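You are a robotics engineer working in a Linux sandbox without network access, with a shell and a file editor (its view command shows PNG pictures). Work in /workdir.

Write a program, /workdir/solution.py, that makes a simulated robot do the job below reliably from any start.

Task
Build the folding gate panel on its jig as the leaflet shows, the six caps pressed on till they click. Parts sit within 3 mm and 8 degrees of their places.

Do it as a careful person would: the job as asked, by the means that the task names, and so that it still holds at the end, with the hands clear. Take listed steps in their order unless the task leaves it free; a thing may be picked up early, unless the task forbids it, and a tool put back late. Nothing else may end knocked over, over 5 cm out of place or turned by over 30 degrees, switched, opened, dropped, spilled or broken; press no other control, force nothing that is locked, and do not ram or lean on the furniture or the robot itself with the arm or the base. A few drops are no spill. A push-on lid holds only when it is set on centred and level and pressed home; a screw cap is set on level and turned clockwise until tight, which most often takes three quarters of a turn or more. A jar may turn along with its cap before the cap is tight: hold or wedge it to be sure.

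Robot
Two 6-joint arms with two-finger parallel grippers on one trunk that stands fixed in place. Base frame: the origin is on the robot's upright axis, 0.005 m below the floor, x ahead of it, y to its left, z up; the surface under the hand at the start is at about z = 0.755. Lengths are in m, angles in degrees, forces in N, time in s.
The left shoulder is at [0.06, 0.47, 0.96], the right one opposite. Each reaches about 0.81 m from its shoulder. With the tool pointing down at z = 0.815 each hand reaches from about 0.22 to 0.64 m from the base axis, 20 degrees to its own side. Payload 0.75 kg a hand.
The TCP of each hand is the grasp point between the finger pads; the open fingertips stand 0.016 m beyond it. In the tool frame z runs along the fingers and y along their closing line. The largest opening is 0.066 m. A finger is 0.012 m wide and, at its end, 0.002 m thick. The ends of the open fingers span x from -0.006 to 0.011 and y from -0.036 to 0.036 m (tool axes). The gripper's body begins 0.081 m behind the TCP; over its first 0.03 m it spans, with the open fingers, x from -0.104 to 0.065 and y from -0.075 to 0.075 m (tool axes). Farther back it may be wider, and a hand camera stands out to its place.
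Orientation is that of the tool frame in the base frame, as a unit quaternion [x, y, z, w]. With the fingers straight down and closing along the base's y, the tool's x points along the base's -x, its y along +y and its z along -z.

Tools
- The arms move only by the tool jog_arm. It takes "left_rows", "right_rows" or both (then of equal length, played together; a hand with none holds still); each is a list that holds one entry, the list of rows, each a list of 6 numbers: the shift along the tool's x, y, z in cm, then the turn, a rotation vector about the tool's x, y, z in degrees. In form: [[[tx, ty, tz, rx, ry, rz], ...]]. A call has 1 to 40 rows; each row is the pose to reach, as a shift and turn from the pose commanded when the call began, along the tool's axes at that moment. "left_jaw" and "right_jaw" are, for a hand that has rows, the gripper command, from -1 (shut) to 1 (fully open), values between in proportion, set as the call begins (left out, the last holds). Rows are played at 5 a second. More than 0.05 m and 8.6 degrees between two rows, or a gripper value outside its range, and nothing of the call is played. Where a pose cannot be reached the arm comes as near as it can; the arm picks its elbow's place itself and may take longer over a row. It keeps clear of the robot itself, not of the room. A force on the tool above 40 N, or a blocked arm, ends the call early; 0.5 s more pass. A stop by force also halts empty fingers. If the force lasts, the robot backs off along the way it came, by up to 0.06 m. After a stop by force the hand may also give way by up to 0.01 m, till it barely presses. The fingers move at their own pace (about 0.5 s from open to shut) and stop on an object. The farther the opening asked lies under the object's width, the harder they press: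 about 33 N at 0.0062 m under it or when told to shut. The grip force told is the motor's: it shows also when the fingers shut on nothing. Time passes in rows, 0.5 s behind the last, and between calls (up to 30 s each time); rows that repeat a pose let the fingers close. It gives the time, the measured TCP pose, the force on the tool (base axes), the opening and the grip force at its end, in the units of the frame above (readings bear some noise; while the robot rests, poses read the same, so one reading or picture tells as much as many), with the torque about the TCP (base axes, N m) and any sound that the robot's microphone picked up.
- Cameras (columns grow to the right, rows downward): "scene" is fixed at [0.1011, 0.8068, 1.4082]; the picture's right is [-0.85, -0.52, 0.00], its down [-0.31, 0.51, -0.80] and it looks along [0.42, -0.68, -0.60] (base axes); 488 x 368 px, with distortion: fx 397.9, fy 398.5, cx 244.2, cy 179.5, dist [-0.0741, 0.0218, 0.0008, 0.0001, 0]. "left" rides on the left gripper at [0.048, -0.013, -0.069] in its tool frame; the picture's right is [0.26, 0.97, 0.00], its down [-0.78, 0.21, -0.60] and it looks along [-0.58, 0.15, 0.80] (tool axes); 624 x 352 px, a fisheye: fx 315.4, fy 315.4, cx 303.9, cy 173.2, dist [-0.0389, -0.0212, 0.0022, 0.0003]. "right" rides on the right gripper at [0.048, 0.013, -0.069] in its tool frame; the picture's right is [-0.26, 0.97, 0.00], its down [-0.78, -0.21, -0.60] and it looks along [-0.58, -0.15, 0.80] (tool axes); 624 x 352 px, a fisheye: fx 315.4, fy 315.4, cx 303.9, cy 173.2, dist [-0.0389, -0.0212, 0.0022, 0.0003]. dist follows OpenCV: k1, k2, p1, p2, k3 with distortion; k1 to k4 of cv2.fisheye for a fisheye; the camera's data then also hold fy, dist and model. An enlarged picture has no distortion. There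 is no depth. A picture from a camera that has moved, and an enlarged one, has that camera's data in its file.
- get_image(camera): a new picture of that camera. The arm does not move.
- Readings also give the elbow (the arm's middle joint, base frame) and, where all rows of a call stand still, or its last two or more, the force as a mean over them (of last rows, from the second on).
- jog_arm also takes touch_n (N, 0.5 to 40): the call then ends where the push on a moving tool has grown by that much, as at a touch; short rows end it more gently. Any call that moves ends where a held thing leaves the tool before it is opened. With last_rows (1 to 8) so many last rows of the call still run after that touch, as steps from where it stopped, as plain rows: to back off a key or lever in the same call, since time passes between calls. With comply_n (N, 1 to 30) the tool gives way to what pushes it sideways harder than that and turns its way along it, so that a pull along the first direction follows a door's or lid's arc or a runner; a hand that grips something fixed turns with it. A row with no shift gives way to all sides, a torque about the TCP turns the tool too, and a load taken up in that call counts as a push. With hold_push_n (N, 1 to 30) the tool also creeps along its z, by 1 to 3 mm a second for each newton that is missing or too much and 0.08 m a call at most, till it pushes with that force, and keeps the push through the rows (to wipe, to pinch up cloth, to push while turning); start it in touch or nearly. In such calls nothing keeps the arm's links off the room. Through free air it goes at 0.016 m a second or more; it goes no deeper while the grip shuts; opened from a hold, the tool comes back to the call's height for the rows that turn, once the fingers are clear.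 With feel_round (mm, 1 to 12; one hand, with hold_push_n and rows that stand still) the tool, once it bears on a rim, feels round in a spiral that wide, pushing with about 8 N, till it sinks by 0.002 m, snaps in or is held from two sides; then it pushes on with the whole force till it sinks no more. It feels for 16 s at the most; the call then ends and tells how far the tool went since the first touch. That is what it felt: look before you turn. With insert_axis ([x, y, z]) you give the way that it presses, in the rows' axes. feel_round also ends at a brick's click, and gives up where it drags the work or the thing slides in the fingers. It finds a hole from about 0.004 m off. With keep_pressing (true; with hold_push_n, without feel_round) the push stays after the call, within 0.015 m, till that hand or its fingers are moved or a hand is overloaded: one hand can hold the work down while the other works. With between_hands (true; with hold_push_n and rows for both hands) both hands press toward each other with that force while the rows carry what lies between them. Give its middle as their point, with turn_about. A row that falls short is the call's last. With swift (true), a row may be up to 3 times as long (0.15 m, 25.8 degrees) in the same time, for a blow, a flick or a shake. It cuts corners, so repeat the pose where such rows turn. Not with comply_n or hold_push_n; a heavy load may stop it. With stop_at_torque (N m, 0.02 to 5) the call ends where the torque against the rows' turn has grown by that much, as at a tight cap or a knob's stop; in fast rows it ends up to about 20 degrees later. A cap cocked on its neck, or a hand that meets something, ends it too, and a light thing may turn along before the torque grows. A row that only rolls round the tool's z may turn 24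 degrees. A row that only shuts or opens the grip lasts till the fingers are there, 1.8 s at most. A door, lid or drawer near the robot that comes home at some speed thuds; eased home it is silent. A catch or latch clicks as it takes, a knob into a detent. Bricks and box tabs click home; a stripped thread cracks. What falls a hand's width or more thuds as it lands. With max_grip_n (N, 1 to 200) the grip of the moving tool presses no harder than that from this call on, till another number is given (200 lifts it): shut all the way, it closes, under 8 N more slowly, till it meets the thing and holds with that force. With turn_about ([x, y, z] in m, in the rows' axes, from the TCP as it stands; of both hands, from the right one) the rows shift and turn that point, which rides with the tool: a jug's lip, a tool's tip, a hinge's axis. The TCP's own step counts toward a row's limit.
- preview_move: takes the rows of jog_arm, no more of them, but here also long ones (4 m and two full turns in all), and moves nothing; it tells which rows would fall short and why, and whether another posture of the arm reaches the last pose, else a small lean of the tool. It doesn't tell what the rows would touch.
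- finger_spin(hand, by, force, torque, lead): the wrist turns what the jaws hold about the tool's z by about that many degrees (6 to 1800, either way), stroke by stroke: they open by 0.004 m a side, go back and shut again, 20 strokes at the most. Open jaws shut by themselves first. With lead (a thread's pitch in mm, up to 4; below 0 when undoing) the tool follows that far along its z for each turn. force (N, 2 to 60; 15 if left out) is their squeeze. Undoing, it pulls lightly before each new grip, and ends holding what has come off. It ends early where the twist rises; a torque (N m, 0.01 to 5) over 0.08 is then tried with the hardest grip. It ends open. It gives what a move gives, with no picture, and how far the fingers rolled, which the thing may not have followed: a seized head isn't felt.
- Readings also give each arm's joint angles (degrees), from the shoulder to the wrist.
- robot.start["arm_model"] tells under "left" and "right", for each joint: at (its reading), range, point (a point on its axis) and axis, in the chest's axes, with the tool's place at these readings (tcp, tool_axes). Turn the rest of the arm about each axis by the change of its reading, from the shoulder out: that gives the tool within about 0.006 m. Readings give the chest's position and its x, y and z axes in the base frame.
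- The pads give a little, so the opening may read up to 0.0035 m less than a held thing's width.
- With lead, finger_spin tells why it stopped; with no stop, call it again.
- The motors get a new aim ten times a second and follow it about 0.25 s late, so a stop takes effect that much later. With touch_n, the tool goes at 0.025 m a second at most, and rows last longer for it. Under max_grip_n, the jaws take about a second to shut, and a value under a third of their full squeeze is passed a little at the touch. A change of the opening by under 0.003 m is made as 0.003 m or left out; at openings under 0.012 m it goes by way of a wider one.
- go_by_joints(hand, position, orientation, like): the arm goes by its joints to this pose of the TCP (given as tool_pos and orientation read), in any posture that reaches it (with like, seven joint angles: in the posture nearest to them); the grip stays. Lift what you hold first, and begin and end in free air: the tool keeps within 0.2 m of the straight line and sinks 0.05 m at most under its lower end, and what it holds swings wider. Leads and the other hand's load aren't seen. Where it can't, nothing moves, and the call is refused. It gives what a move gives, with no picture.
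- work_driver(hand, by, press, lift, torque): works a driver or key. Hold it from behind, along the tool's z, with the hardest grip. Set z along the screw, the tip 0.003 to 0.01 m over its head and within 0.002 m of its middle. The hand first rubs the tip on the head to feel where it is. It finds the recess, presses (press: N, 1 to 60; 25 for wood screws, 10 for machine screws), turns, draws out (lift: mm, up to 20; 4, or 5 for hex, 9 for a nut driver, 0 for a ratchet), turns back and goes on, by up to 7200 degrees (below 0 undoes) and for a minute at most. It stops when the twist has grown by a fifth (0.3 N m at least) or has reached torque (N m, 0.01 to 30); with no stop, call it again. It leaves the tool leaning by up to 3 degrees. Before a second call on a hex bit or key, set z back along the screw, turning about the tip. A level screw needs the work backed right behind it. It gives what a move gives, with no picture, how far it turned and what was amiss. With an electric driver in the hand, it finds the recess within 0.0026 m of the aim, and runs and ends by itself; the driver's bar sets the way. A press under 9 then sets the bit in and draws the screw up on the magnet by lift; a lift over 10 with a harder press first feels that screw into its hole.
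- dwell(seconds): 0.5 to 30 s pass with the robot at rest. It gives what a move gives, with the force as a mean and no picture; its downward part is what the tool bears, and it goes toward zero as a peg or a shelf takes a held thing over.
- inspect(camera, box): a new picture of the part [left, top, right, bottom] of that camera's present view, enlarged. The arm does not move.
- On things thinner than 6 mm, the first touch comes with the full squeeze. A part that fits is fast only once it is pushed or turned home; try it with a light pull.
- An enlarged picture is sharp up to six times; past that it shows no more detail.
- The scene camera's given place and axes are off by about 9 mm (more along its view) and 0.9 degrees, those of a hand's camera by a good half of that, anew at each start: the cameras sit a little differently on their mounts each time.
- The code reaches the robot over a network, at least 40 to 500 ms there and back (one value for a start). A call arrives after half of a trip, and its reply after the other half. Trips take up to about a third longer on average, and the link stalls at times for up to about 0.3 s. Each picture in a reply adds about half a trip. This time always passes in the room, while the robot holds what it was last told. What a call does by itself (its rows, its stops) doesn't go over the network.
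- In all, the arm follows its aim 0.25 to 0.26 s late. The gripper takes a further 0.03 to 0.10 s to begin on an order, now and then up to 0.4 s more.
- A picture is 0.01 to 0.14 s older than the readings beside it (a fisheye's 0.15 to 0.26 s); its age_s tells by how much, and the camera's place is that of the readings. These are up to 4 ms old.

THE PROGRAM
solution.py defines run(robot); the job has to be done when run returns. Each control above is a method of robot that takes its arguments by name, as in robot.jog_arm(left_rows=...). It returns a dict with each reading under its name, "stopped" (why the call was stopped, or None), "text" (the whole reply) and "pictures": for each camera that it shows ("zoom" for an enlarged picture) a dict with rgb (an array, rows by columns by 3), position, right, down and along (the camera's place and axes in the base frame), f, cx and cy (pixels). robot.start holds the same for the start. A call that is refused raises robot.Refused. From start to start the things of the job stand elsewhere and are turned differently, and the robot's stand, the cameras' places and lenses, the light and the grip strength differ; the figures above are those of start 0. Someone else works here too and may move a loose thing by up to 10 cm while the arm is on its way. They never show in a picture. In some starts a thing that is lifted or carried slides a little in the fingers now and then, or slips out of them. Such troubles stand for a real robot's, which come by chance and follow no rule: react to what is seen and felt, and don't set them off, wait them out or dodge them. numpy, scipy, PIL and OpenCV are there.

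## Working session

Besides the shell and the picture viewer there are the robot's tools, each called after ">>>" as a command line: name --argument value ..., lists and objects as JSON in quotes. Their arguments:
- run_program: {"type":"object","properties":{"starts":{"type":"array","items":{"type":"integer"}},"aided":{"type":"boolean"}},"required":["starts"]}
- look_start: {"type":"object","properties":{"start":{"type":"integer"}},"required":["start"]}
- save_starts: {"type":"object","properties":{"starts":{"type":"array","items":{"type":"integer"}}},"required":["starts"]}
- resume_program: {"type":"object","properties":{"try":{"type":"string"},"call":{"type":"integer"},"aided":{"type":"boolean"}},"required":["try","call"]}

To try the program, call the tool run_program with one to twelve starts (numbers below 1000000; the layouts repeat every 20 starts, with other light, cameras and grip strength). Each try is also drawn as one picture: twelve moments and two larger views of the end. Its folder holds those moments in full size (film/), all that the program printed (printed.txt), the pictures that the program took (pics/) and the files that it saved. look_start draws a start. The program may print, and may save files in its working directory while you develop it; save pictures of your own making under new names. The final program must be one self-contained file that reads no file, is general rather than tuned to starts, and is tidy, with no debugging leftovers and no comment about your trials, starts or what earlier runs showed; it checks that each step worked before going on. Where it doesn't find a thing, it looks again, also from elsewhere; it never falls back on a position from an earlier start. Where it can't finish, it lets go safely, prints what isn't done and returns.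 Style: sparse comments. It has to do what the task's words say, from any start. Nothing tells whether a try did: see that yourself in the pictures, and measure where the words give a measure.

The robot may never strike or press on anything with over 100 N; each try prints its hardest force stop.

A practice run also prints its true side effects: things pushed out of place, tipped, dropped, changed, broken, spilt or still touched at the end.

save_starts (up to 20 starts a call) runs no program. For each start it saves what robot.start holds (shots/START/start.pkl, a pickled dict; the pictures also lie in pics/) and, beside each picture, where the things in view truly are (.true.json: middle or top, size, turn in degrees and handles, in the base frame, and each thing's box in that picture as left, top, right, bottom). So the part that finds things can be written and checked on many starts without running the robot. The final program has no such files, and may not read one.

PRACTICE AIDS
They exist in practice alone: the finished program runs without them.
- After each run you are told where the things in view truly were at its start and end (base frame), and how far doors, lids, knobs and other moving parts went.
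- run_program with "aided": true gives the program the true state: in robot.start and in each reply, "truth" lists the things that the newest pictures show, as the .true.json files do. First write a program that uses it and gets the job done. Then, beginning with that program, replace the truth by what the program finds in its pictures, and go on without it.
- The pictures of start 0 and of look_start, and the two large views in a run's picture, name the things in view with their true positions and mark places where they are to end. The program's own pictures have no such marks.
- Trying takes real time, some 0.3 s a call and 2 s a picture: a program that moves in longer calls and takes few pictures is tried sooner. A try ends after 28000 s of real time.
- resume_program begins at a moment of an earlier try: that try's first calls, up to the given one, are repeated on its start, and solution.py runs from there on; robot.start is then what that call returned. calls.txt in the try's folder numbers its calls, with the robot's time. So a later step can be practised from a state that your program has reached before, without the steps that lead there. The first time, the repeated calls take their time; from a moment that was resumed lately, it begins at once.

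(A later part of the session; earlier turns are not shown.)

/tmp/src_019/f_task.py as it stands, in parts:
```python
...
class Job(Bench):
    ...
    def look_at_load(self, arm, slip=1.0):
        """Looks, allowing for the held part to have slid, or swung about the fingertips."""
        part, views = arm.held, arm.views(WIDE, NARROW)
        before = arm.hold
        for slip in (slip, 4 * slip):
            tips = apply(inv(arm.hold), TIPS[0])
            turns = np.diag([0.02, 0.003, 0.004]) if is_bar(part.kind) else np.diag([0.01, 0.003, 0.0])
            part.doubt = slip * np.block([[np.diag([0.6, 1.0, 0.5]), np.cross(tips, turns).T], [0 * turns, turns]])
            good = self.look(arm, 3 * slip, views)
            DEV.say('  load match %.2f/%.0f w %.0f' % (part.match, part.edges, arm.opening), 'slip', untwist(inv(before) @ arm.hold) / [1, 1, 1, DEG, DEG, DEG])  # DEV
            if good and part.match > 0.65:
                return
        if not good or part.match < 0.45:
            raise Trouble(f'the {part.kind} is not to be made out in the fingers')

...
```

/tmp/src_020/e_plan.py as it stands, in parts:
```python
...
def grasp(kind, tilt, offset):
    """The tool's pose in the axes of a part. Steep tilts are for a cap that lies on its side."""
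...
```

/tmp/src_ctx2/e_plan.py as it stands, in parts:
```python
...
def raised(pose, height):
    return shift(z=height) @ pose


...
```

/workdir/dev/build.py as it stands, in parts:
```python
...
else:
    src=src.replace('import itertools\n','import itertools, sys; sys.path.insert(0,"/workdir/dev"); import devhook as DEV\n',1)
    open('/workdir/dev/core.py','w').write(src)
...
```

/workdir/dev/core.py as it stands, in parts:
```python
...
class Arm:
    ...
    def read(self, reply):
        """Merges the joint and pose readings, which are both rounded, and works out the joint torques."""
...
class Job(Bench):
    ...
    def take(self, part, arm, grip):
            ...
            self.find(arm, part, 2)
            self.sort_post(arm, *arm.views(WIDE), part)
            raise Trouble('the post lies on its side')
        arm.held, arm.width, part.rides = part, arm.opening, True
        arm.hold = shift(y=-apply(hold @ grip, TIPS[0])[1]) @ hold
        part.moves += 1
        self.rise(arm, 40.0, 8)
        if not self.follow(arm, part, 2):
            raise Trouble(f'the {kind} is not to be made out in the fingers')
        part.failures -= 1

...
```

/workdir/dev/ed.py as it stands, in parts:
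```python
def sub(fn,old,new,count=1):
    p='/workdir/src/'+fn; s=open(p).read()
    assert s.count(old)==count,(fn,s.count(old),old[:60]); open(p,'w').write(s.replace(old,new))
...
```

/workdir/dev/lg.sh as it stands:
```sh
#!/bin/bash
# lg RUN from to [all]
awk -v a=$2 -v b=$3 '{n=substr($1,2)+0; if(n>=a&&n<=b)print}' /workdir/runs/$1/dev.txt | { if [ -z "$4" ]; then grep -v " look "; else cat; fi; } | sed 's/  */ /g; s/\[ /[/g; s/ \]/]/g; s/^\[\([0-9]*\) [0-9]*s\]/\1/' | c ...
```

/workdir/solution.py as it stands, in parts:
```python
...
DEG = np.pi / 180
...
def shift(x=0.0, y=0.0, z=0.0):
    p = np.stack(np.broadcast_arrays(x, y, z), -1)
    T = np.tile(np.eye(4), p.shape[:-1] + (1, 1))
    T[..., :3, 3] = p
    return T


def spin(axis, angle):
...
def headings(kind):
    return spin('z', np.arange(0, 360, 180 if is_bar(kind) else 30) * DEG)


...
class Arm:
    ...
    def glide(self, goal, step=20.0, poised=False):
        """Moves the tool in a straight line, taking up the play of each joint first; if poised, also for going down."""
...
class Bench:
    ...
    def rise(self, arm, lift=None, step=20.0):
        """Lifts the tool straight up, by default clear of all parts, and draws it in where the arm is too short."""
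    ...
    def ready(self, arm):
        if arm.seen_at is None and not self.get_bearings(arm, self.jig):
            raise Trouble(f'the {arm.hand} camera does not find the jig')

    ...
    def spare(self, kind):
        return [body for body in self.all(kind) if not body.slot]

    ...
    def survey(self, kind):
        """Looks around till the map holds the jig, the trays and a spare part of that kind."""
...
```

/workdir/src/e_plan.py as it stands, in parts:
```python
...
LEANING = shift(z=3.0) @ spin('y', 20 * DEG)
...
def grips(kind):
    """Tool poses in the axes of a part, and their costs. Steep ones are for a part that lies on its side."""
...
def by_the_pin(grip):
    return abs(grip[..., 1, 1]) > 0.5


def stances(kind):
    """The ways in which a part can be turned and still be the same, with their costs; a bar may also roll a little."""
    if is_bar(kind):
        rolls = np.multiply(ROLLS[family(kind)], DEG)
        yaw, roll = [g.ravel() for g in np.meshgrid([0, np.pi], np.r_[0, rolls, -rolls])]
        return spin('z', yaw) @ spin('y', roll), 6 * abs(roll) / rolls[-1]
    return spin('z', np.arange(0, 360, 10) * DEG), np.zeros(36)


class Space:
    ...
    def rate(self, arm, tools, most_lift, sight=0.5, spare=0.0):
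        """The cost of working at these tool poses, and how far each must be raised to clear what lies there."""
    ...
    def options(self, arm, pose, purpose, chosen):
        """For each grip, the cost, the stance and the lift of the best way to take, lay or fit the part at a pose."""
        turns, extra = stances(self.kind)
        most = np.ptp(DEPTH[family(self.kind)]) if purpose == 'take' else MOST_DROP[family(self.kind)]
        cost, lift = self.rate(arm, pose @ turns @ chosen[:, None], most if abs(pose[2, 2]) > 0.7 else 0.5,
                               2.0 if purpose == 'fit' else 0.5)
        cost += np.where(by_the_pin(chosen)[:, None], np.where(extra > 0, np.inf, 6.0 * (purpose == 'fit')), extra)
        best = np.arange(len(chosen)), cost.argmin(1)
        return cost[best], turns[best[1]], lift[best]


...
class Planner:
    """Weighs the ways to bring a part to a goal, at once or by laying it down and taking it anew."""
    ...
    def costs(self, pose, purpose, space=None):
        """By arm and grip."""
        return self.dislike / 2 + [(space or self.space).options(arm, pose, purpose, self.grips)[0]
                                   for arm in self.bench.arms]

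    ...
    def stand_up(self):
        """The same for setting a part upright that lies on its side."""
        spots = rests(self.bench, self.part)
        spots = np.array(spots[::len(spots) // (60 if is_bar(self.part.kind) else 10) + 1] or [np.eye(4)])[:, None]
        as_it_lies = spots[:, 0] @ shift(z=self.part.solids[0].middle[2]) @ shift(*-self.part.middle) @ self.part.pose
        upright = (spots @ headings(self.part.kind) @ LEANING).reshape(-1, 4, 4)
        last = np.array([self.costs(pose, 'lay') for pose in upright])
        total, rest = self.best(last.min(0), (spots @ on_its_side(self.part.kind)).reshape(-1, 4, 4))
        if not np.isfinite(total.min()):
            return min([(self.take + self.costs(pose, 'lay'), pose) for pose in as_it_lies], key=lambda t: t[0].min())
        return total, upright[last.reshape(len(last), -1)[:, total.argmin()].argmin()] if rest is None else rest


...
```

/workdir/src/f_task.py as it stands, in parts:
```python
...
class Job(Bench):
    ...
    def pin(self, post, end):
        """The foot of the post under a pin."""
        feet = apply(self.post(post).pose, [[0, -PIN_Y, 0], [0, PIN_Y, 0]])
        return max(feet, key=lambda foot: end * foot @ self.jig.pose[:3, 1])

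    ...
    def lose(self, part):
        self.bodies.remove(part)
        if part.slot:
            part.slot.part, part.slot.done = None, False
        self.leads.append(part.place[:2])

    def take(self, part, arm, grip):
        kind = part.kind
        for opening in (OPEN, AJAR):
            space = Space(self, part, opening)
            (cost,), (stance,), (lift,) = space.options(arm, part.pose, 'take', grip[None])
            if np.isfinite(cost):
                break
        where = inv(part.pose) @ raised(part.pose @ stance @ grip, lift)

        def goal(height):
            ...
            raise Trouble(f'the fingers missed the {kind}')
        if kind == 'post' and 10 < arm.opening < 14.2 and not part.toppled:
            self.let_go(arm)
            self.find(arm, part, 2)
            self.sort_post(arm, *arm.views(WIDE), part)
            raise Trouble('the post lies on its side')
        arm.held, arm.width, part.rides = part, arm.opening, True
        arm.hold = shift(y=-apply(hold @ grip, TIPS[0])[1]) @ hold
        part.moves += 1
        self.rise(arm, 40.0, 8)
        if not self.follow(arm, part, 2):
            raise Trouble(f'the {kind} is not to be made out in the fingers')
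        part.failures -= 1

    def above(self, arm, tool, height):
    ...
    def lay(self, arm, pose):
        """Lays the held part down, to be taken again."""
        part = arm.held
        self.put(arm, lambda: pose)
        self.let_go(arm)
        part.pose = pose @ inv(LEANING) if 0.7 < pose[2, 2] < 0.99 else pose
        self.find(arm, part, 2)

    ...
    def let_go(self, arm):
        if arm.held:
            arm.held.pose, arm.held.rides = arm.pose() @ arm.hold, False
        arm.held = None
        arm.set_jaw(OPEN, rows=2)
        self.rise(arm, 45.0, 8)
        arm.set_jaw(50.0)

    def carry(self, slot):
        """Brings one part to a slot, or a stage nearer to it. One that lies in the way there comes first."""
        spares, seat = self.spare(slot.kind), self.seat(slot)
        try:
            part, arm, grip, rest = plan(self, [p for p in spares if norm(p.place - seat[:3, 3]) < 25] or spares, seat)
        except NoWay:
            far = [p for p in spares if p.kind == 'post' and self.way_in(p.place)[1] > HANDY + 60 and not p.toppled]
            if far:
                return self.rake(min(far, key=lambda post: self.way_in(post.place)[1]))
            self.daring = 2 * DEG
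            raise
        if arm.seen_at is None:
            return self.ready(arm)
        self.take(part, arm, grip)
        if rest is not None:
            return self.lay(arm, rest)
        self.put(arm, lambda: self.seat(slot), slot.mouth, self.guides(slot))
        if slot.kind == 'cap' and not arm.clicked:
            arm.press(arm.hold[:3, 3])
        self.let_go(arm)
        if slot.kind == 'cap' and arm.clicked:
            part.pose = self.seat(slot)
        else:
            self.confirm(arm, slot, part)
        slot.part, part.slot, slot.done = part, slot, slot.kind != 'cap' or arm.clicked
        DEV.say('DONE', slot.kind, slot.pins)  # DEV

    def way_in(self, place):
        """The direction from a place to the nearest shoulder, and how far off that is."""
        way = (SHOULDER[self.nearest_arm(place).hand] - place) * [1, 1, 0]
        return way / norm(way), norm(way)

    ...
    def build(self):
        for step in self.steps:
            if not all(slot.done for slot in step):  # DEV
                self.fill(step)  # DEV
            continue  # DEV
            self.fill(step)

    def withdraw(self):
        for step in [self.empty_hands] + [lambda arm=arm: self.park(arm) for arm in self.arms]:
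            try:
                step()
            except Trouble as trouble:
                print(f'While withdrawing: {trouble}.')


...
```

```bash
cd /workdir && W=150 dev/lg.sh 029_start3 28 152 | head -90; cat /tmp/exp2.py
```

```text
29 TAKE miss [-0.15 0.48 -0.51] push -0.02 lift 0.0
33 load 0.98 0.60/255 w 5.1 [-1.87 -0.9 -0.37 0.08 1.56 0.23]
38 retry 0.04 0.11 0.02 0.07 11 [0.2 -0.94 0.51]
38 load 0.04 0.11/302 w 5.1 [0. 0. 0. -0. 0. 0.]
38 guides
41 retry 0.03 0.09 0.02 0.05 0 [-0.01 0.02 -0.27]
41 load 0.03 0.09/303 w 5.1 [0. 0. 0. -0. 0. 0.]
41 SETTLED [9.43 -3.11 15.93 9.07 -0.08 20.53] play 0.00
46 retry 0.15 0.06 0.67 0.53 1 [8.3 14.79 -1.79]
46 part 0.67 0.53/298 w 50.1 [1.79 -10.43 13.98 -6.24 0. 0.]
46 PLAN post left tilt 70 off 85pin cost 16.77 rest [403.7 -2.38 13.5 -0.3]
50 retry 0.65 0.41 0.72 0.4 8 [-0.02 0.89 0.99]
50 part 0.65 0.41/274 w 50.1 [0. 0.11 0.05 0.21 0. -0.]
53 retry 0.49 0.28 0.62 0.27 8 [-0.13 1.04 0.99]
53 part 0.62 0.27/230 w 28.2 [-0.99 0.17 1.18 -0. -0. 0.]
55 TAKE miss [0.2 0.16 0.54] push 0.21 lift 0.0
56 TROUBLE the fingers missed the post
64 PLAN post left tilt 40 off -21 cost 2.2 
67 part 0.98 0.76/291 w 50.1 [-0.04 -0.36 0. 0. 0. 0.02]
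70 part 0.99 0.80/326 w 27.9 [-0.18 -0.19 0. 0. 0. 0.04]
78 TAKE miss [0.16 0.83 -0.17] push -0.39 lift 0.0
80 STOPPED stopped in row 9 (left hand): the held thing left the tool; the commanded pose is now the measured one
81 TROUBLE the post slipped out
88 PLAN post right tilt 40 off -21 cost 2.1 
92 part 0.96 0.80/286 w 50.1 [-0.41 -0.68 0. 0. 0. 0.03]
95 retry 0.93 0.70 0.96 0.81 1 [0.05 0.07 -0.52]
95 part 0.96 0.81/313 w 27.9 [-0.32 -0.15 -0.52 0.14 0. -0.03]
102 TAKE miss [-0.53 0.76 -1.33] push -4.18 lift 0.0
106 load 0.93 0.71/244 w 15.3 [-0.2 -0.77 0.32 0.73 0.58 -0.1]
110 load 0.94 0.74/229 w 15.3 [-0. -0.27 -0.11 0.14 0.1 -0.01]
110 guides
113 load 0.95 0.76/208 w 15.3 [0.06 -0.17 -0.11 0.08 -0.03 -0.16]
115 SETTLED [0.21 0.3 0.08 0.3 -0.66 -0.38] play 0.42
116 DOWN 5.0 [-0.18 0.7 -0.07 -0.09 -0.23 -0.82] push -0.1
117 DOWN 1.0 [0.1 2.24 3.13 0.21 1.04 3.55] push 0.76
118 DOWN 1.0 [0.46 1.91 2.37 0.49 1.52 3.61] push 3.78
120 load 0.95 0.76/244 w 15.3 [0.03 -0.28 -0.04 0.21 -0.05 -0.]
120 SEEN [0.03 1.84 -3.37 0.07 1.32 -1.3]
121 SLIDE [-2.55 -0.24] [2.38 1.66 1.96 2.45 0.61 5.23] push 5.79
123 load 0.93 0.63/245 w 15.3 [-0.08 -0.21 -0.11 -0.02 -0.06 0.22]
123 SEEN [2.22 1.36 -4.27 2.22 1.14 -1.12]
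124 SLIDE [-2.71 -0.26] [2.58 1.63 1.34 2.61 0.94 5.18] push 7.5
126 load 0.95 0.79/244 w 15.3 [-0.05 -0.08 -0.07 -0.15 -0.04 0.16]
126 SEEN [2.41 1.29 -4.41 2.39 1.17 -1.12]
127 SLIDE [-2.69 -0.26] [2.36 1.24 1.4 2.38 0.64 5.13] push 7.18
129 load 0.95 0.69/242 w 15.3 [-0.05 -0.15 -0.06 -0.02 -0.04 0.11]
129 SEEN [2.26 1.17 -4.7 2.23 1.13 -1.01]
133 load 0.92 0.65/236 w 15.3 [-0.1 -0.02 0. 0.15 -0.06 0.19]
141 SETTLED [-0.12 -0.8 -1.29 -0.12 -0.76 -1.53] play 0.15
142 DOWN 5.0 [-0.61 -0.08 -1.7 -0.68 0.59 -1.56] push -0.58
143 DOWN 1.0 [-0.95 0.65 -0.64 -0.94 0.53 -0.18] push -0.27
145 load 0.90 0.66/217 w 15.3 [0.05 0.06 0.07 -0. -0.05 -0.09]
145 SEEN [-0.99 0.71 -5.83 -0.96 0.35 -5.56]
146 DOWN -0.5 [-0.6 0.69 0.34 -0.62 0.92 0.78] push -0.51
151 PUT 0.86 0.62/284 col 1.00 [0.29 -0.51 -0.39 -0.51]
151 retry 0.86 0.62 0.89 0.21 1 [3.59 0.05 3.25]
151 DONE post ((0, 0),)
import os
def topple(robot):
    job = Job(robot); job.steps = job.steps[:1]
    job.survey('post')
    if os.getcwd().endswith('3'):
        pl = min([Planner(job, p) for p in job.spare('post')], key=lambda p: p.take.min())
        spots = np.array(rests(job, pl.part)[::5])[:, None]
        total, rest = min([(pl.take + pl.costs(p, 'lay'), p) for p in (spots @ on_its_side('post')).reshape(-1, 4, 4)], key=lambda t: t[0].min())
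        a, g = np.unravel_index(total.argmin(), total.shape); arm = job.arms[a]; job.ready(arm)
        try:
            job.take(pl.part, arm, pl.grips[g]); job.lay(arm, rest)
        except Trouble as t: print(t)
        print('toppled', pl.part.toppled)
        job.steps = [job.steps[0][2:]]; spare = job.spare
        others = [p for p in job.spare('post') if p is not pl.part]
        Job.spare = lambda s, k: [p for p in Bench.spare(s, k) if p not in others]
    try: job.build()
    except Trouble as t: print(t)
    job.withdraw()
run = topple
```

```bash
cd /workdir && cat src/a_geo.py; cat dev/show.py
```

```text
"""Builds the folding gate panel on its jig. Lengths are in mm and angles in radians."""
import itertools

import cv2
import numpy as np
from numpy.linalg import inv, norm
from scipy.spatial import ConvexHull
from scipy.spatial.transform import Rotation

DEG = np.pi / 180


class Trouble(Exception):
    """A step did not work out."""


class NoWay(Trouble):
    """A part lies where it cannot be fetched from."""


# ---------------------------------------------------------------- frames

def shift(x=0.0, y=0.0, z=0.0):
    p = np.stack(np.broadcast_arrays(x, y, z), -1)
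    T = np.tile(np.eye(4), p.shape[:-1] + (1, 1))
    T[..., :3, 3] = p
    return T


def spin(axis, angle):
    i, j = {'x': (1, 2), 'y': (2, 0), 'z': (0, 1)}[axis]
    T = np.tile(np.eye(4), np.shape(angle) + (1, 1))
    T[..., i, i] = T[..., j, j] = np.cos(angle)
    T[..., j, i] = np.sin(angle)
    T[..., i, j] = -T[..., j, i]
    return T


def level(x, y, z, yaw=0.0):
    return shift(x, y, z) @ spin('z', yaw)


def raised(pose, height):
    return shift(z=height) @ pose


def yaw_of(T):
    return np.arctan2(T[..., 1, 0], T[..., 0, 0])


def twist(v):
    T = shift(*v[:3])
    T[:3, :3] = Rotation.from_rotvec(v[3:]).as_matrix()
    return T


def untwist(T):
    return np.concatenate([T[..., :3, 3], Rotation.from_matrix(T[..., :3, :3]).as_rotvec()], -1)


def apply(T, points):
    points = np.asarray(points, float)
    moved = points @ np.swapaxes(T[..., :3, :3], -1, -2)
    return moved + (T[..., :3, 3] if points.ndim == 1 else T[..., None, :3, 3])


def wrap(angle, period=2 * np.pi):
    return (angle + period / 2) % period - period / 2


# ---------------------------------------------------------------- kinematics

SIDE = {'left': 1, 'right': -1}
SHOULDER = {hand: np.array([60.0, 470.0 * side, 960.0]) for hand, side in SIDE.items()}
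UPPER_ARM, FOREARM = np.array([59.55, 0.0, 300.0]), 300.0
WRIST = 199.7
FLANGE = spin('y', 90 * DEG) @ shift(z=WRIST)
JOINT_MIN = np.array([-100, -100, -53, -171, 12, -171]) * DEG
JOINT_MAX = np.array([100, 67, 84, 171, 122, 171]) * DEG


def forward(hand, q):
    return (shift(*SHOULDER[hand]) @ spin('z', q[..., 0]) @ spin('y', q[..., 1]) @ shift(*UPPER_ARM)
            @ spin('y', q[..., 2]) @ shift(FOREARM) @ spin('x', q[..., 3]) @ spin('y', q[..., 4])
            @ spin('x', q[..., 5]) @ FLANGE)


def backward(hand, T):
    """Joint angles for tool poses, NaN where out of reach."""
    wrist = T @ inv(FLANGE)
    x, y, z = np.moveaxis(wrist[..., :3, 3] - SHOULDER[hand], -1, 0)
    out, upper = np.hypot(x, y), norm(UPPER_ARM)
    span = np.hypot(out, z)
    with np.errstate(invalid='ignore'):
        rise = np.arctan2(z, out) + np.arccos((upper ** 2 + span ** 2 - FOREARM ** 2) / (2 * upper * span))
    waist, shoulder = np.arctan2(y, x), np.arctan2(UPPER_ARM[2], UPPER_ARM[0]) - rise
    pitch = -np.arctan2(z - upper * np.sin(rise), out - upper * np.cos(rise))
    M = spin('y', -pitch) @ spin('z', -waist) @ wrist
    return np.stack([waist, shoulder, pitch - shoulder, np.arctan2(M[..., 1, 0], -M[..., 2, 0]),
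                     np.arccos(np.clip(M[..., 0, 0], -1, 1)), np.arctan2(M[..., 0, 1], M[..., 0, 2])], -1)


def joint_room(hand, q):
    """How far the joints are from their ends and, counted as an angle, the hand from the robot's body."""
    corners = apply(forward(hand, q), [[0, 0, 16], [-115, 0, -110], [65, 0, -90], [0, -75, -100], [0, 75, -100]])
    clear = np.minimum(norm((corners - SHOULDER[hand])[..., :2], axis=-1) - 100,
                       (corners * [1, SIDE[hand], 1] - [205, 640, 860]).max(-1))
    return np.nan_to_num(np.concatenate([q - JOINT_MIN, JOINT_MAX - q, clear / 200], -1), nan=-1.0).min(-1)


def jacobian(function, x, step=1e-5):
    """Motion of a pose in its own axes for each variable."""
    back = inv(function(x))
    return np.stack([untwist(back @ function(x + d)) / step for d in np.eye(len(x)) * step], -1)


# ---------------------------------------------------------------- shapes

TABLE, WALNUT, PLY, GREEN, STEEL, ZINC, BRASS, BLACK, UNSEEN = range(9)
COLOURS = np.array([[150, 150, 150], [66, 53, 44], [110, 94, 74], [64, 129, 33], [88, 93, 98],
                    [112, 122, 131], [82, 64, 27], [29, 30, 33], [0, 0, 0]], float)
GLARING = np.array([[150, 150, 150], [84, 69, 58], [128, 111, 89], [130, 185, 100], [170, 172, 178],
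                    [142, 152, 161], [215, 185, 110], [48, 49, 54], [0, 0, 0]], float)
DECK, NEST_TOP, TRAY = 14.5, 21.0, 10.5
PITCH, PIN_Y, PIN_TOP, HOLE_Y = 125.0, 85.0, 31.0, 105.4
POST_TOP, LAYER, CAP_TOP, SNAP = 14.0, 4.0, 14.0, 1.5


class Solid:
    """A convex solid with optional upright holes."""

    def __init__(self, points, stuff, holes=(), traced=True):
        self.points, self.stuff, self.holes = np.array(points, float), stuff, holes
        self.traced = traced and stuff != UNSEEN
        hull = ConvexHull(self.points)
        self.planes, face = np.unique(hull.equations.round(5) + 0.0, axis=0, return_inverse=True)
        self.edges = np.array([[*np.delete(hull.simplices[a], k), face[a], face[b]] for a in range(len(face))
                               for k, b in enumerate(hull.neighbors[a]) if face[a] < face[b]])
        low, high = self.points.min(0), self.points.max(0)
        self.middle, self.radius = (low + high) / 2, norm(high - low) / 2
        self.rims = np.zeros((0, 2), int)
        for (x, y, r), z in itertools.product(holes, (low[2], high[2])):
            index = len(self.points) + np.arange(24)
            self.rims = np.r_[self.rims, np.c_[index, np.roll(index, 1)]]
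            self.points = np.r_[self.points, turned([(r, z)], x, y)]

    def hit(self, eye, rays):
        depth, middle = np.full(len(rays), np.inf), self.middle - eye
        near = np.flatnonzero((rays @ middle) ** 2 > middle @ middle - self.radius ** 2)
        if len(near):
            rays = rays[near]
            slope = rays @ self.planes[:, :3].T + 1e-12
            t = -(self.planes[:, :3] @ eye + self.planes[:, 3]) / slope
            enter, leave = np.where(slope < 0, t, 0).max(1), np.where(slope > 0, t, 1e4).min(1)
            solid = enter < leave
            for x, y, r in self.holes:
                solid &= np.maximum(*[norm(eye[:2] + rays[:, :2] * t[:, None] - [x, y], axis=1)
                                      for t in (enter, leave)]) > r
            depth[near[solid]] = enter[solid]
        return depth

    def outline(self, eye):
        facing = self.planes[:, :3] @ eye + self.planes[:, 3] > 0
        ends = np.r_[self.edges[facing[self.edges[:, 2]] != facing[self.edges[:, 3]], :2], self.rims]
        return self.points[ends[:, 0]], self.points[ends[:, 1]]


def turned(profile, x=0.0, y=0.0):
    return [[x + r * np.cos(a), y + r * np.sin(a), z] for r, z in profile for a in np.arange(24) * 15 * DEG]


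def block(x0, x1, y0, y1, z0, z1, bevel=0.0):
    corners = itertools.product(((x0, 1), (x1, -1)), ((y0, 1), (y1, -1)), ((z0, 1), (z1, -1)))
    return [np.array(c)[:, 0] + bevel * np.array(c)[:, 1] * keep for c in corners for keep in 1 - np.eye(3)]


def jig_solids():
    """The deck and its nests, whose inner faces mirror the posts."""
    solids = [Solid(block(-150, 150, -125, 125, 0, DECK, 2.4), WALNUT)]
    for x, end, (a, b, stuff) in itertools.product((-PITCH, 0, PITCH), (-1, 1), ((1.8, 6.0, STEEL), (0, 1.8, UNSEEN))):
        wall = ((a, DECK), (b, DECK), (b, NEST_TOP), (a, min(NEST_TOP, 18.2 + 2 * a)))
        solids.append(Solid([[x + side * (9 + b), end * (111 + d), z] for side in (-1, 1) for d, z in wall], stuff))
        solids += [Solid([[x + side * (9 + d), end * y, z] for y in (85, 111) for d, z in wall], stuff)
                   for side in (-1, 1)]
    return solids


def slat_solid(*holes):
    rim = [(8, 0), (8, LAYER)]
    return Solid(turned(rim, y=-HOLE_Y) + turned(rim, y=HOLE_Y), ZINC, [(0, y, 3.64) for y in holes])


SHAPES = {
    'jig': jig_solids(),
    'post tray': [Solid(block(-109.6, 109.6, -125, 125, 0, TRAY, 1), PLY)]
    + [Solid(turned([(6, TRAY), (6, 20)], 75, y), PLY, traced=False) for y in (-90, -30, 30, 90)],
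    'slat tray': [Solid(block(-115, 115, -125, 125, 0, TRAY, 1), PLY)]
    + [Solid(block(-108, 48, y - 5, y + 5, TRAY, 20.5), PLY, traced=False) for y in (-60, 60)],
    'post': [Solid(block(-7.9, 7.9, -109.5, 109.5, 0, POST_TOP, 0.8), GREEN)]
    + [Solid(turned([(3, POST_TOP), (3, PIN_TOP - 1.3), (1.7, PIN_TOP)], y=y), STEEL) for y in (-PIN_Y, PIN_Y)],
    'riveted slat': [slat_solid(-HOLE_Y, HOLE_Y), Solid(turned([(2.9, LAYER), (2.9, 8.7), (1.75, 10)]), BRASS)],
    'plain slat': [slat_solid(-HOLE_Y, 0, HOLE_Y)],
    'spacer': [Solid(turned([(7.8, 0), (8.2, 0.4), (8.2, 3.6), (7.8, LAYER)]), BRASS, [(0, 0, 3.6)])],
    'cap': [Solid(turned([(7.65, 0), (7.65, 10.7), (5.7, CAP_TOP)]), BLACK)],
}

# Sections of a finger: z, least and most x, inner and outer y beyond half the opening.
FINGER = np.array([[16, -1.85, 8.1, -0.15, 1.6], [-12, -11.7, 13.5, 2.5, 14], [-39, -21.5, 20.5, 5, 26],
                   [-52, -28, 29.5, 6.1, 30], [-81, -28, 29.5, 8, 30]])
TIPS = np.array([[3.0, 0, 15]])
PALM = [block(-38, 30, -75, 75, -130, -81), block(30, 65, -30, 30, -110, -73),
        [[x, y, z] for y in (-22, 22) for x, z in ((-38, -88), (-104, -99), (-115, -122), (-38, -150))],
        block(-35, 35, -35, 35, -230, -130)]


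def finger_piece(sections, side, opening, grow=0.0):
    return [[x, side * (opening / 2 + y), z + grow] for z, x0, x1, y0, y1 in sections
            for x in (x0 - grow, x1 + grow) for y in (y0 - grow / 3, y1 + grow)]


def hand_solids(opening, traced=False):
    solids = [Solid(points, UNSEEN) for points in (PALM[0], PALM[2])]
    for side in (-1, 1):
        solids.append(Solid(finger_piece(FINGER[:2], side, opening), BLACK) if traced else
                      Solid(finger_piece(FINGER[:2], side, opening, 0.8), UNSEEN))
        solids += [Solid(finger_piece(sections, side, opening, 1.5), UNSEEN)
                   for sections in (FINGER[1:3], FINGER[2:])]
    return solids


def family(kind):
    return kind.split()[-1]


def is_bar(kind):
    return family(kind) in ('post', 'slat')


def headings(kind):
    return spin('z', np.arange(0, 360, 180 if is_bar(kind) else 30) * DEG)


def on_its_side(kind):
    """The ways in which a part may lie that has fallen over."""
    poses = headings(kind) @ shift(z=7.8) @ spin('y', 90 * DEG) @ shift(z=-7.0)
    return poses if kind in ('post', 'cap') else poses[:0]


class Body:
    """A thing in the map. The columns of `doubt` are the motions, in its own axes, that a picture may correct."""

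    def __init__(self, kind, pose, solids=None):
        self.kind, self.pose, self.solids = kind, pose, solids or SHAPES[kind]
        self.doubt = np.zeros((6, 0))
        self.rides = False
        self.slot = None
        self.failures = self.moves = 0
        self.edges, self.match, self.detail = 0, 0.0, 0.0

    @property
    def place(self):
        return self.pose[:3, 3]

    @property
    def middle(self):
        return apply(self.pose, self.solids[0].middle)

    @property
    def upright(self):
        """The pose that it would have if it stood level, with the same middle."""
        return level(*self.middle - self.solids[0].middle, np.arctan2(-self.pose[0, 1], self.pose[1, 1]))

    @property
    def toppled(self):
        return self.pose[2, 2] < 0.7

    @property
    def quality(self):
        return (self.match + self.detail) / 2

    @property
    def astray(self):
        return self.edges > 150 and self.match < 0.3

    def loosen(self, across, upward=0.0):
        """Allows for a thing to lie elsewhere on its support."""
        turn = 0.01 if self.solids[0].radius > 20 else 0.08 * self.toppled
        doubt = np.zeros((6, 5))
        doubt[:3, :3] = self.pose[:3, :3].T * [across, across, upward]
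        doubt[3, 3], doubt[3:, 4] = turn * upward, turn * across * self.pose[2, :3]
        self.doubt = doubt[:, doubt.any(0)]
        return self

    def slacken(self, tool, slip, swivel=0.0):
        """Allows for a held part to have slid, or swung about the fingertips."""
        seen = inv(self.pose) @ tool
        turns = np.c_[seen[:3, :3] * ([0.004, 0.02, 0.004] if is_bar(self.kind) else [0.002, 0.01, 0.002]),
                      [0, 0, swivel]]
        swings = np.cross(apply(seen, TIPS[0]), turns.T).T
        slides = seen[:3, :3] * [0.9, 0.6, 0.6] * [[1], [1], [1 if is_bar(self.kind) or self.toppled else 0.4]]
        self.doubt = slip * np.block([[slides, swings], [np.zeros((3, 3)), turns]])
        return self
import sys,cv2,glob,numpy as np
run=sys.argv[1];sc=float(sys.argv[2]);ims=[]
for a in sys.argv[3:]:
    n,_,k=a.partition(':');im=cv2.imread('/workdir/runs/%s/fit/%04d.jpg'%(run,int(n)))
    P=[im[:,i:i+624] for i in range(0,im.shape[1],624)]
    for p in([P[int(k)]] if k else P):
        p=cv2.resize(p,None,fx=sc,fy=sc,interpolation=cv2.INTER_AREA);cv2.putText(p,a,(3,16),0,.55,(0,255,255),1,cv2.LINE_AA);ims.append(p)
c=min(len(ims),max(1,int(1600/ims[0].shape[1])))
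if len(ims)==4 and c==3:c=2
while len(ims)%c: ims.append(ims[0]*0)
cv2.imwrite('/tmp/l.png',np.vstack([np.hstack(ims[i:i+c]) for i in range(0,len(ims),c)]))
```

```bash
cd /workdir && ls runs/029_start3/fit | tr '\n' ' '; W=150 dev/lg.sh 029_start3 0 34; python dev/show.py 029_start3 0.6 33 38 41 46 50 53 && echo ok
```

```text
0008.jpg 0011.jpg 0017.jpg 0020.jpg 0024.jpg 0027.jpg 0033.jpg 0038.jpg 0041.jpg 0046.jpg 0050.jpg 0053.jpg 0064.jpg 0067.jpg 0070.jpg 0088.jpg 0092.jpg 0095.jpg 0106.jpg 0110.jpg 0113.jpg 0120.jpg 0123.jpg 0126.jpg 0129.jpg 0133.jpg 0145.jpg 0151.jpg 8 fingers 0.94 94 [-1.46 3.66 7.62] [183. 172. 152.]
8 jig [(np.float64(0.88), 382), (np.float64(0.1), 480), (np.float64(0.41), 421), (np.float64(0.08), 450)]
11 retry 0.96 0.80 1.0 0.73 1 [0. 0.01 0.]
17 fingers 0.99 91 [4.72 -2.24 -8.13] [153. 152. 140.]
17 jig [(np.float64(0.92), 407), (np.float64(0.06), 461), (np.float64(0.4), 445), (np.float64(0.06), 516)]
20 retry 1.00 0.80 0.99 0.8 1 [-0.01 0.01 0.]
24 part 0.87 0.79/193 w 50.1 [-0.05 -0.04 0. 0. 0. 0.05]
27 retry 0.92 0.60 0.91 0.6 8 [-0. 0.01 0.]
27 part 0.92 0.60/256 w 27.9 [0.22 0.21 0. 0. 0. 0.12]
29 TAKE miss [-0.15 0.48 -0.51] push -0.02 lift 0.0
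33 load 0.98 0.60/255 w 5.1 [-1.87 -0.9 -0.37 0.08 1.56 0.23]
ok
```

View /tmp/l.png

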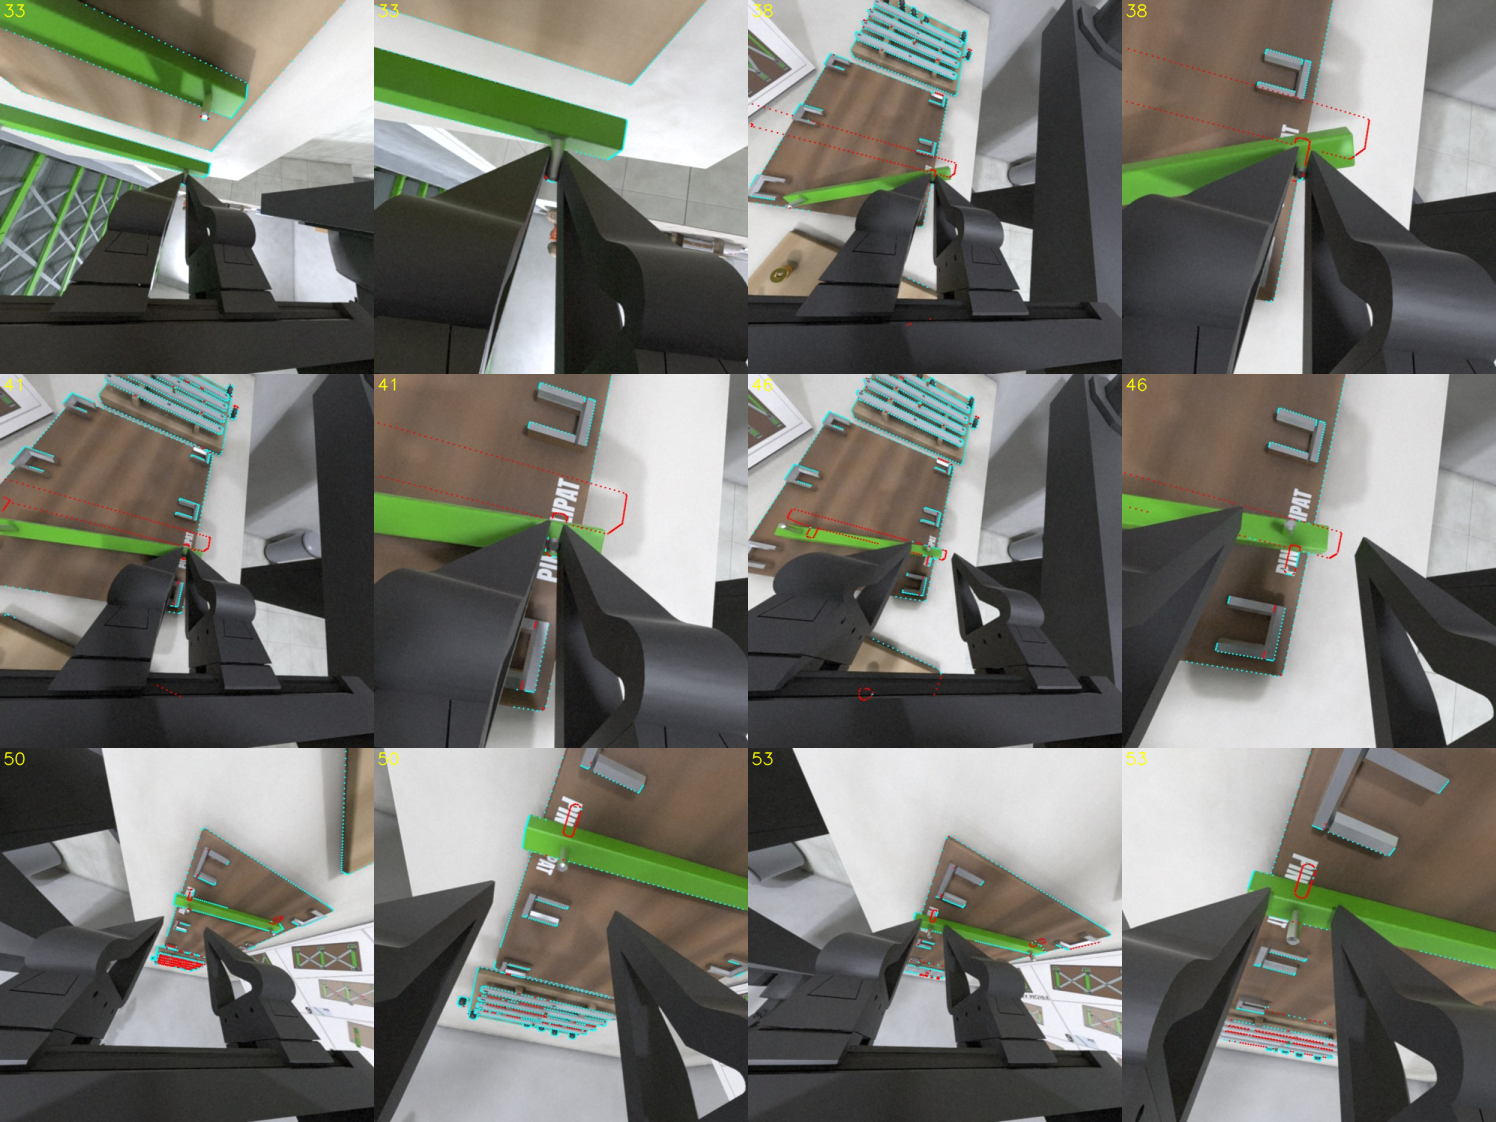

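```bash
cd /workdir && cp -r src /tmp/src_029
cat > /tmp/e.py <<'E'
import sys; sys.path.insert(0,'/workdir/dev')
from ed import *
sub('e_plan.py','''def stances(kind):''','''def rolled(pose, angle=65 * DEG):
    """A post that lies on its side, rolled back toward its foot."""
    side = np.sign(pose[2, 0])
    return pose @ shift(-7.9 * side) @ spin('y', side * angle) @ shift(7.9 * side)


def stances(kind):''')
sub('e_plan.py','''        cost, lift = self.rate(arm, pose @ turns @ chosen[:, None], most if abs(pose[2, 2]) > 0.7 else 0.5,
                               2.0 if purpose == 'fit' else 0.5)
        cost += np.where(by_the_pin(chosen)[:, None], np.where(extra > 0, np.inf, 6.0 * (purpose == 'fit')), extra)
''','''        lying = abs(pose[2, 2]) < 0.7
        cost, lift = self.rate(arm, pose @ turns @ chosen[:, None], 0.5 if lying else most,
                               2.0 if purpose == 'fit' else 0.5)
        swings = (extra > 0) | (lying and purpose == 'lay')
        cost += np.where(by_the_pin(chosen)[:, None], np.where(swings, np.inf, 6.0 * (purpose == 'fit')), extra)
''')
sub('e_plan.py','''        upright = (spots @ headings(self.part.kind) @ LEANING).reshape(-1, 4, 4)
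''','''        upright = ([rolled(self.part.pose)] if self.part.kind == 'post' else
                   (spots @ headings(self.part.kind) @ LEANING).reshape(-1, 4, 4))
''')
sub('f_task.py','''    def take(self, part, arm, grip):
        kind = part.kind''','''    def grasp(self, part, arm, grip):
        kind = part.kind''')
sub('f_task.py','''        part.moves += 1
        self.rise(arm, 40.0, 8)
''','''        part.moves += 1

    def take(self, part, arm, grip):
        self.grasp(part, arm, grip)
        self.rise(arm, 40.0, 8)
''')
sub('f_task.py','''        self.take(part, arm, grip)
        if rest is not None:
            return self.lay(arm, rest)
''','''        if part.toppled and by_the_pin(grip):
            return self.roll_up(part, arm, grip)
        self.take(part, arm, grip)
        if rest is not None:
            return self.lay(arm, rest)
''')
sub('f_task.py','''    def way_in(self, place):''','''    def roll_up(self, post, arm, grip):
        """Tips a fallen post on to its foot by a pin. It is not lifted, since it would swing round that pin."""
        self.grasp(post, arm, grip)
        for pose in rolled(arm.pose() @ arm.hold, np.array([20, 45, 65]) * DEG):
            arm.glide(raised(pose @ inv(arm.hold), 2.0), 6)
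        self.let_go(arm)
        self.lose(post)

    def way_in(self, place):''')
E
python /tmp/e.py && cat > /tmp/exp3.py <<'E'
import os
whole = run
def topple(robot):
    if not os.getcwd().endswith('start3'):
        return whole(robot)
    job = Job(robot); job.steps = job.steps[:1]
    job.survey('post')
    best = []
    for p in job.spare('post'):
        pl = Planner(job, p)
        for side in (-1, 1):
            f = lambda pose, a, side=side: pose @ shift(7.9*side) @ spin('y', side*a) @ shift(-7.9*side)
            total = pl.take + pl.costs(f(p.pose, 65*DEG), 'take')
            best.append((total.min(), total, pl, f))
    _, total, pl, f = min(best, key=lambda t: t[0])
    a, g = np.unravel_index(total.argmin(), total.shape); arm = job.arms[a]; job.ready(arm)
    try:
        job.grasp(pl.part, arm, pl.grips[g])
        for pose in f(arm.pose() @ arm.hold, np.array([20, 45, 65]) * DEG):
            arm.glide(raised(pose @ inv(arm.hold), 2.0), 6)
        job.let_go(arm); job.lose(pl.part)
    except Trouble as t: print(t)
    try: job.build()
    except Trouble as t: print(t)
    job.withdraw()
run = topple
E
python dev/build.py /tmp/exp3.py && tail -30 solution.py | head -5; cat dev/build.py
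```

```text
          if left else 'The panel is built and all six caps have clicked.')

import os
whole = run
def topple(robot):
import sys,glob,re
src=''.join(open(f).read() for f in sorted(glob.glob('/workdir/src/[a-y]_*.py')))
if len(sys.argv)>1 and sys.argv[1]=='final':
    out='\n'.join(l for l in src.split('\n') if not l.endswith('# DEV'))
    open('/workdir/solution.py','w').write(out)
else:
    src=src.replace('import itertools\n','import itertools, sys; sys.path.insert(0,"/workdir/dev"); import devhook as DEV\n',1)
    open('/workdir/dev/core.py','w').write(src)
    if len(sys.argv)>1 and sys.argv[1]!='core':
        extra=open(sys.argv[1]).read() if sys.argv[1]!='dev' else ''
        open('/workdir/solution.py','w').write(src+'\n'+extra+'\nrun=DEV.wrap(run,globals())\n')
```

```bash
cd /workdir && python - <<'E'
import sys; sys.path.insert(0,'/workdir/dev')
from ed import *
sub('f_task.py',"f'the {kind} is not to be made out in the fingers'","f'the {part.kind} is not to be made out in the fingers'")
E
cat > dev/undef.py <<'E'
"""crude undefined-name check"""
import sys,dis,builtins,types
src=open(sys.argv[1]).read(); code=compile(src,'s','exec'); g={}; exec(code,g)
used=set()
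def walk(c):
    for i in dis.get_instructions(c):
        if i.opname in('LOAD_GLOBAL','LOAD_NAME'):
            used.add(i.argval)
            if i.opname=='LOAD_GLOBAL' and i.argval not in g and not hasattr(builtins,i.argval): print('undefined',i.argval,'in',c.co_name)
        if i.opname in('LOAD_ATTR','LOAD_METHOD'): used.add(i.argval)
    for k in c.co_consts:
        if isinstance(k,types.CodeType): walk(k)
walk(code)
print('unused',[n for n in g if n not in used and not n.startswith('__')],[(n,m) for n,v in g.items() if isinstance(v,type) and v.__module__=='builtins' for m in vars(v) if m not in used and not m.startswith('__')])
E
python dev/build.py /tmp/exp3.py && python dev/undef.py dev/core.py
```

```text
unused ['run'] []
```

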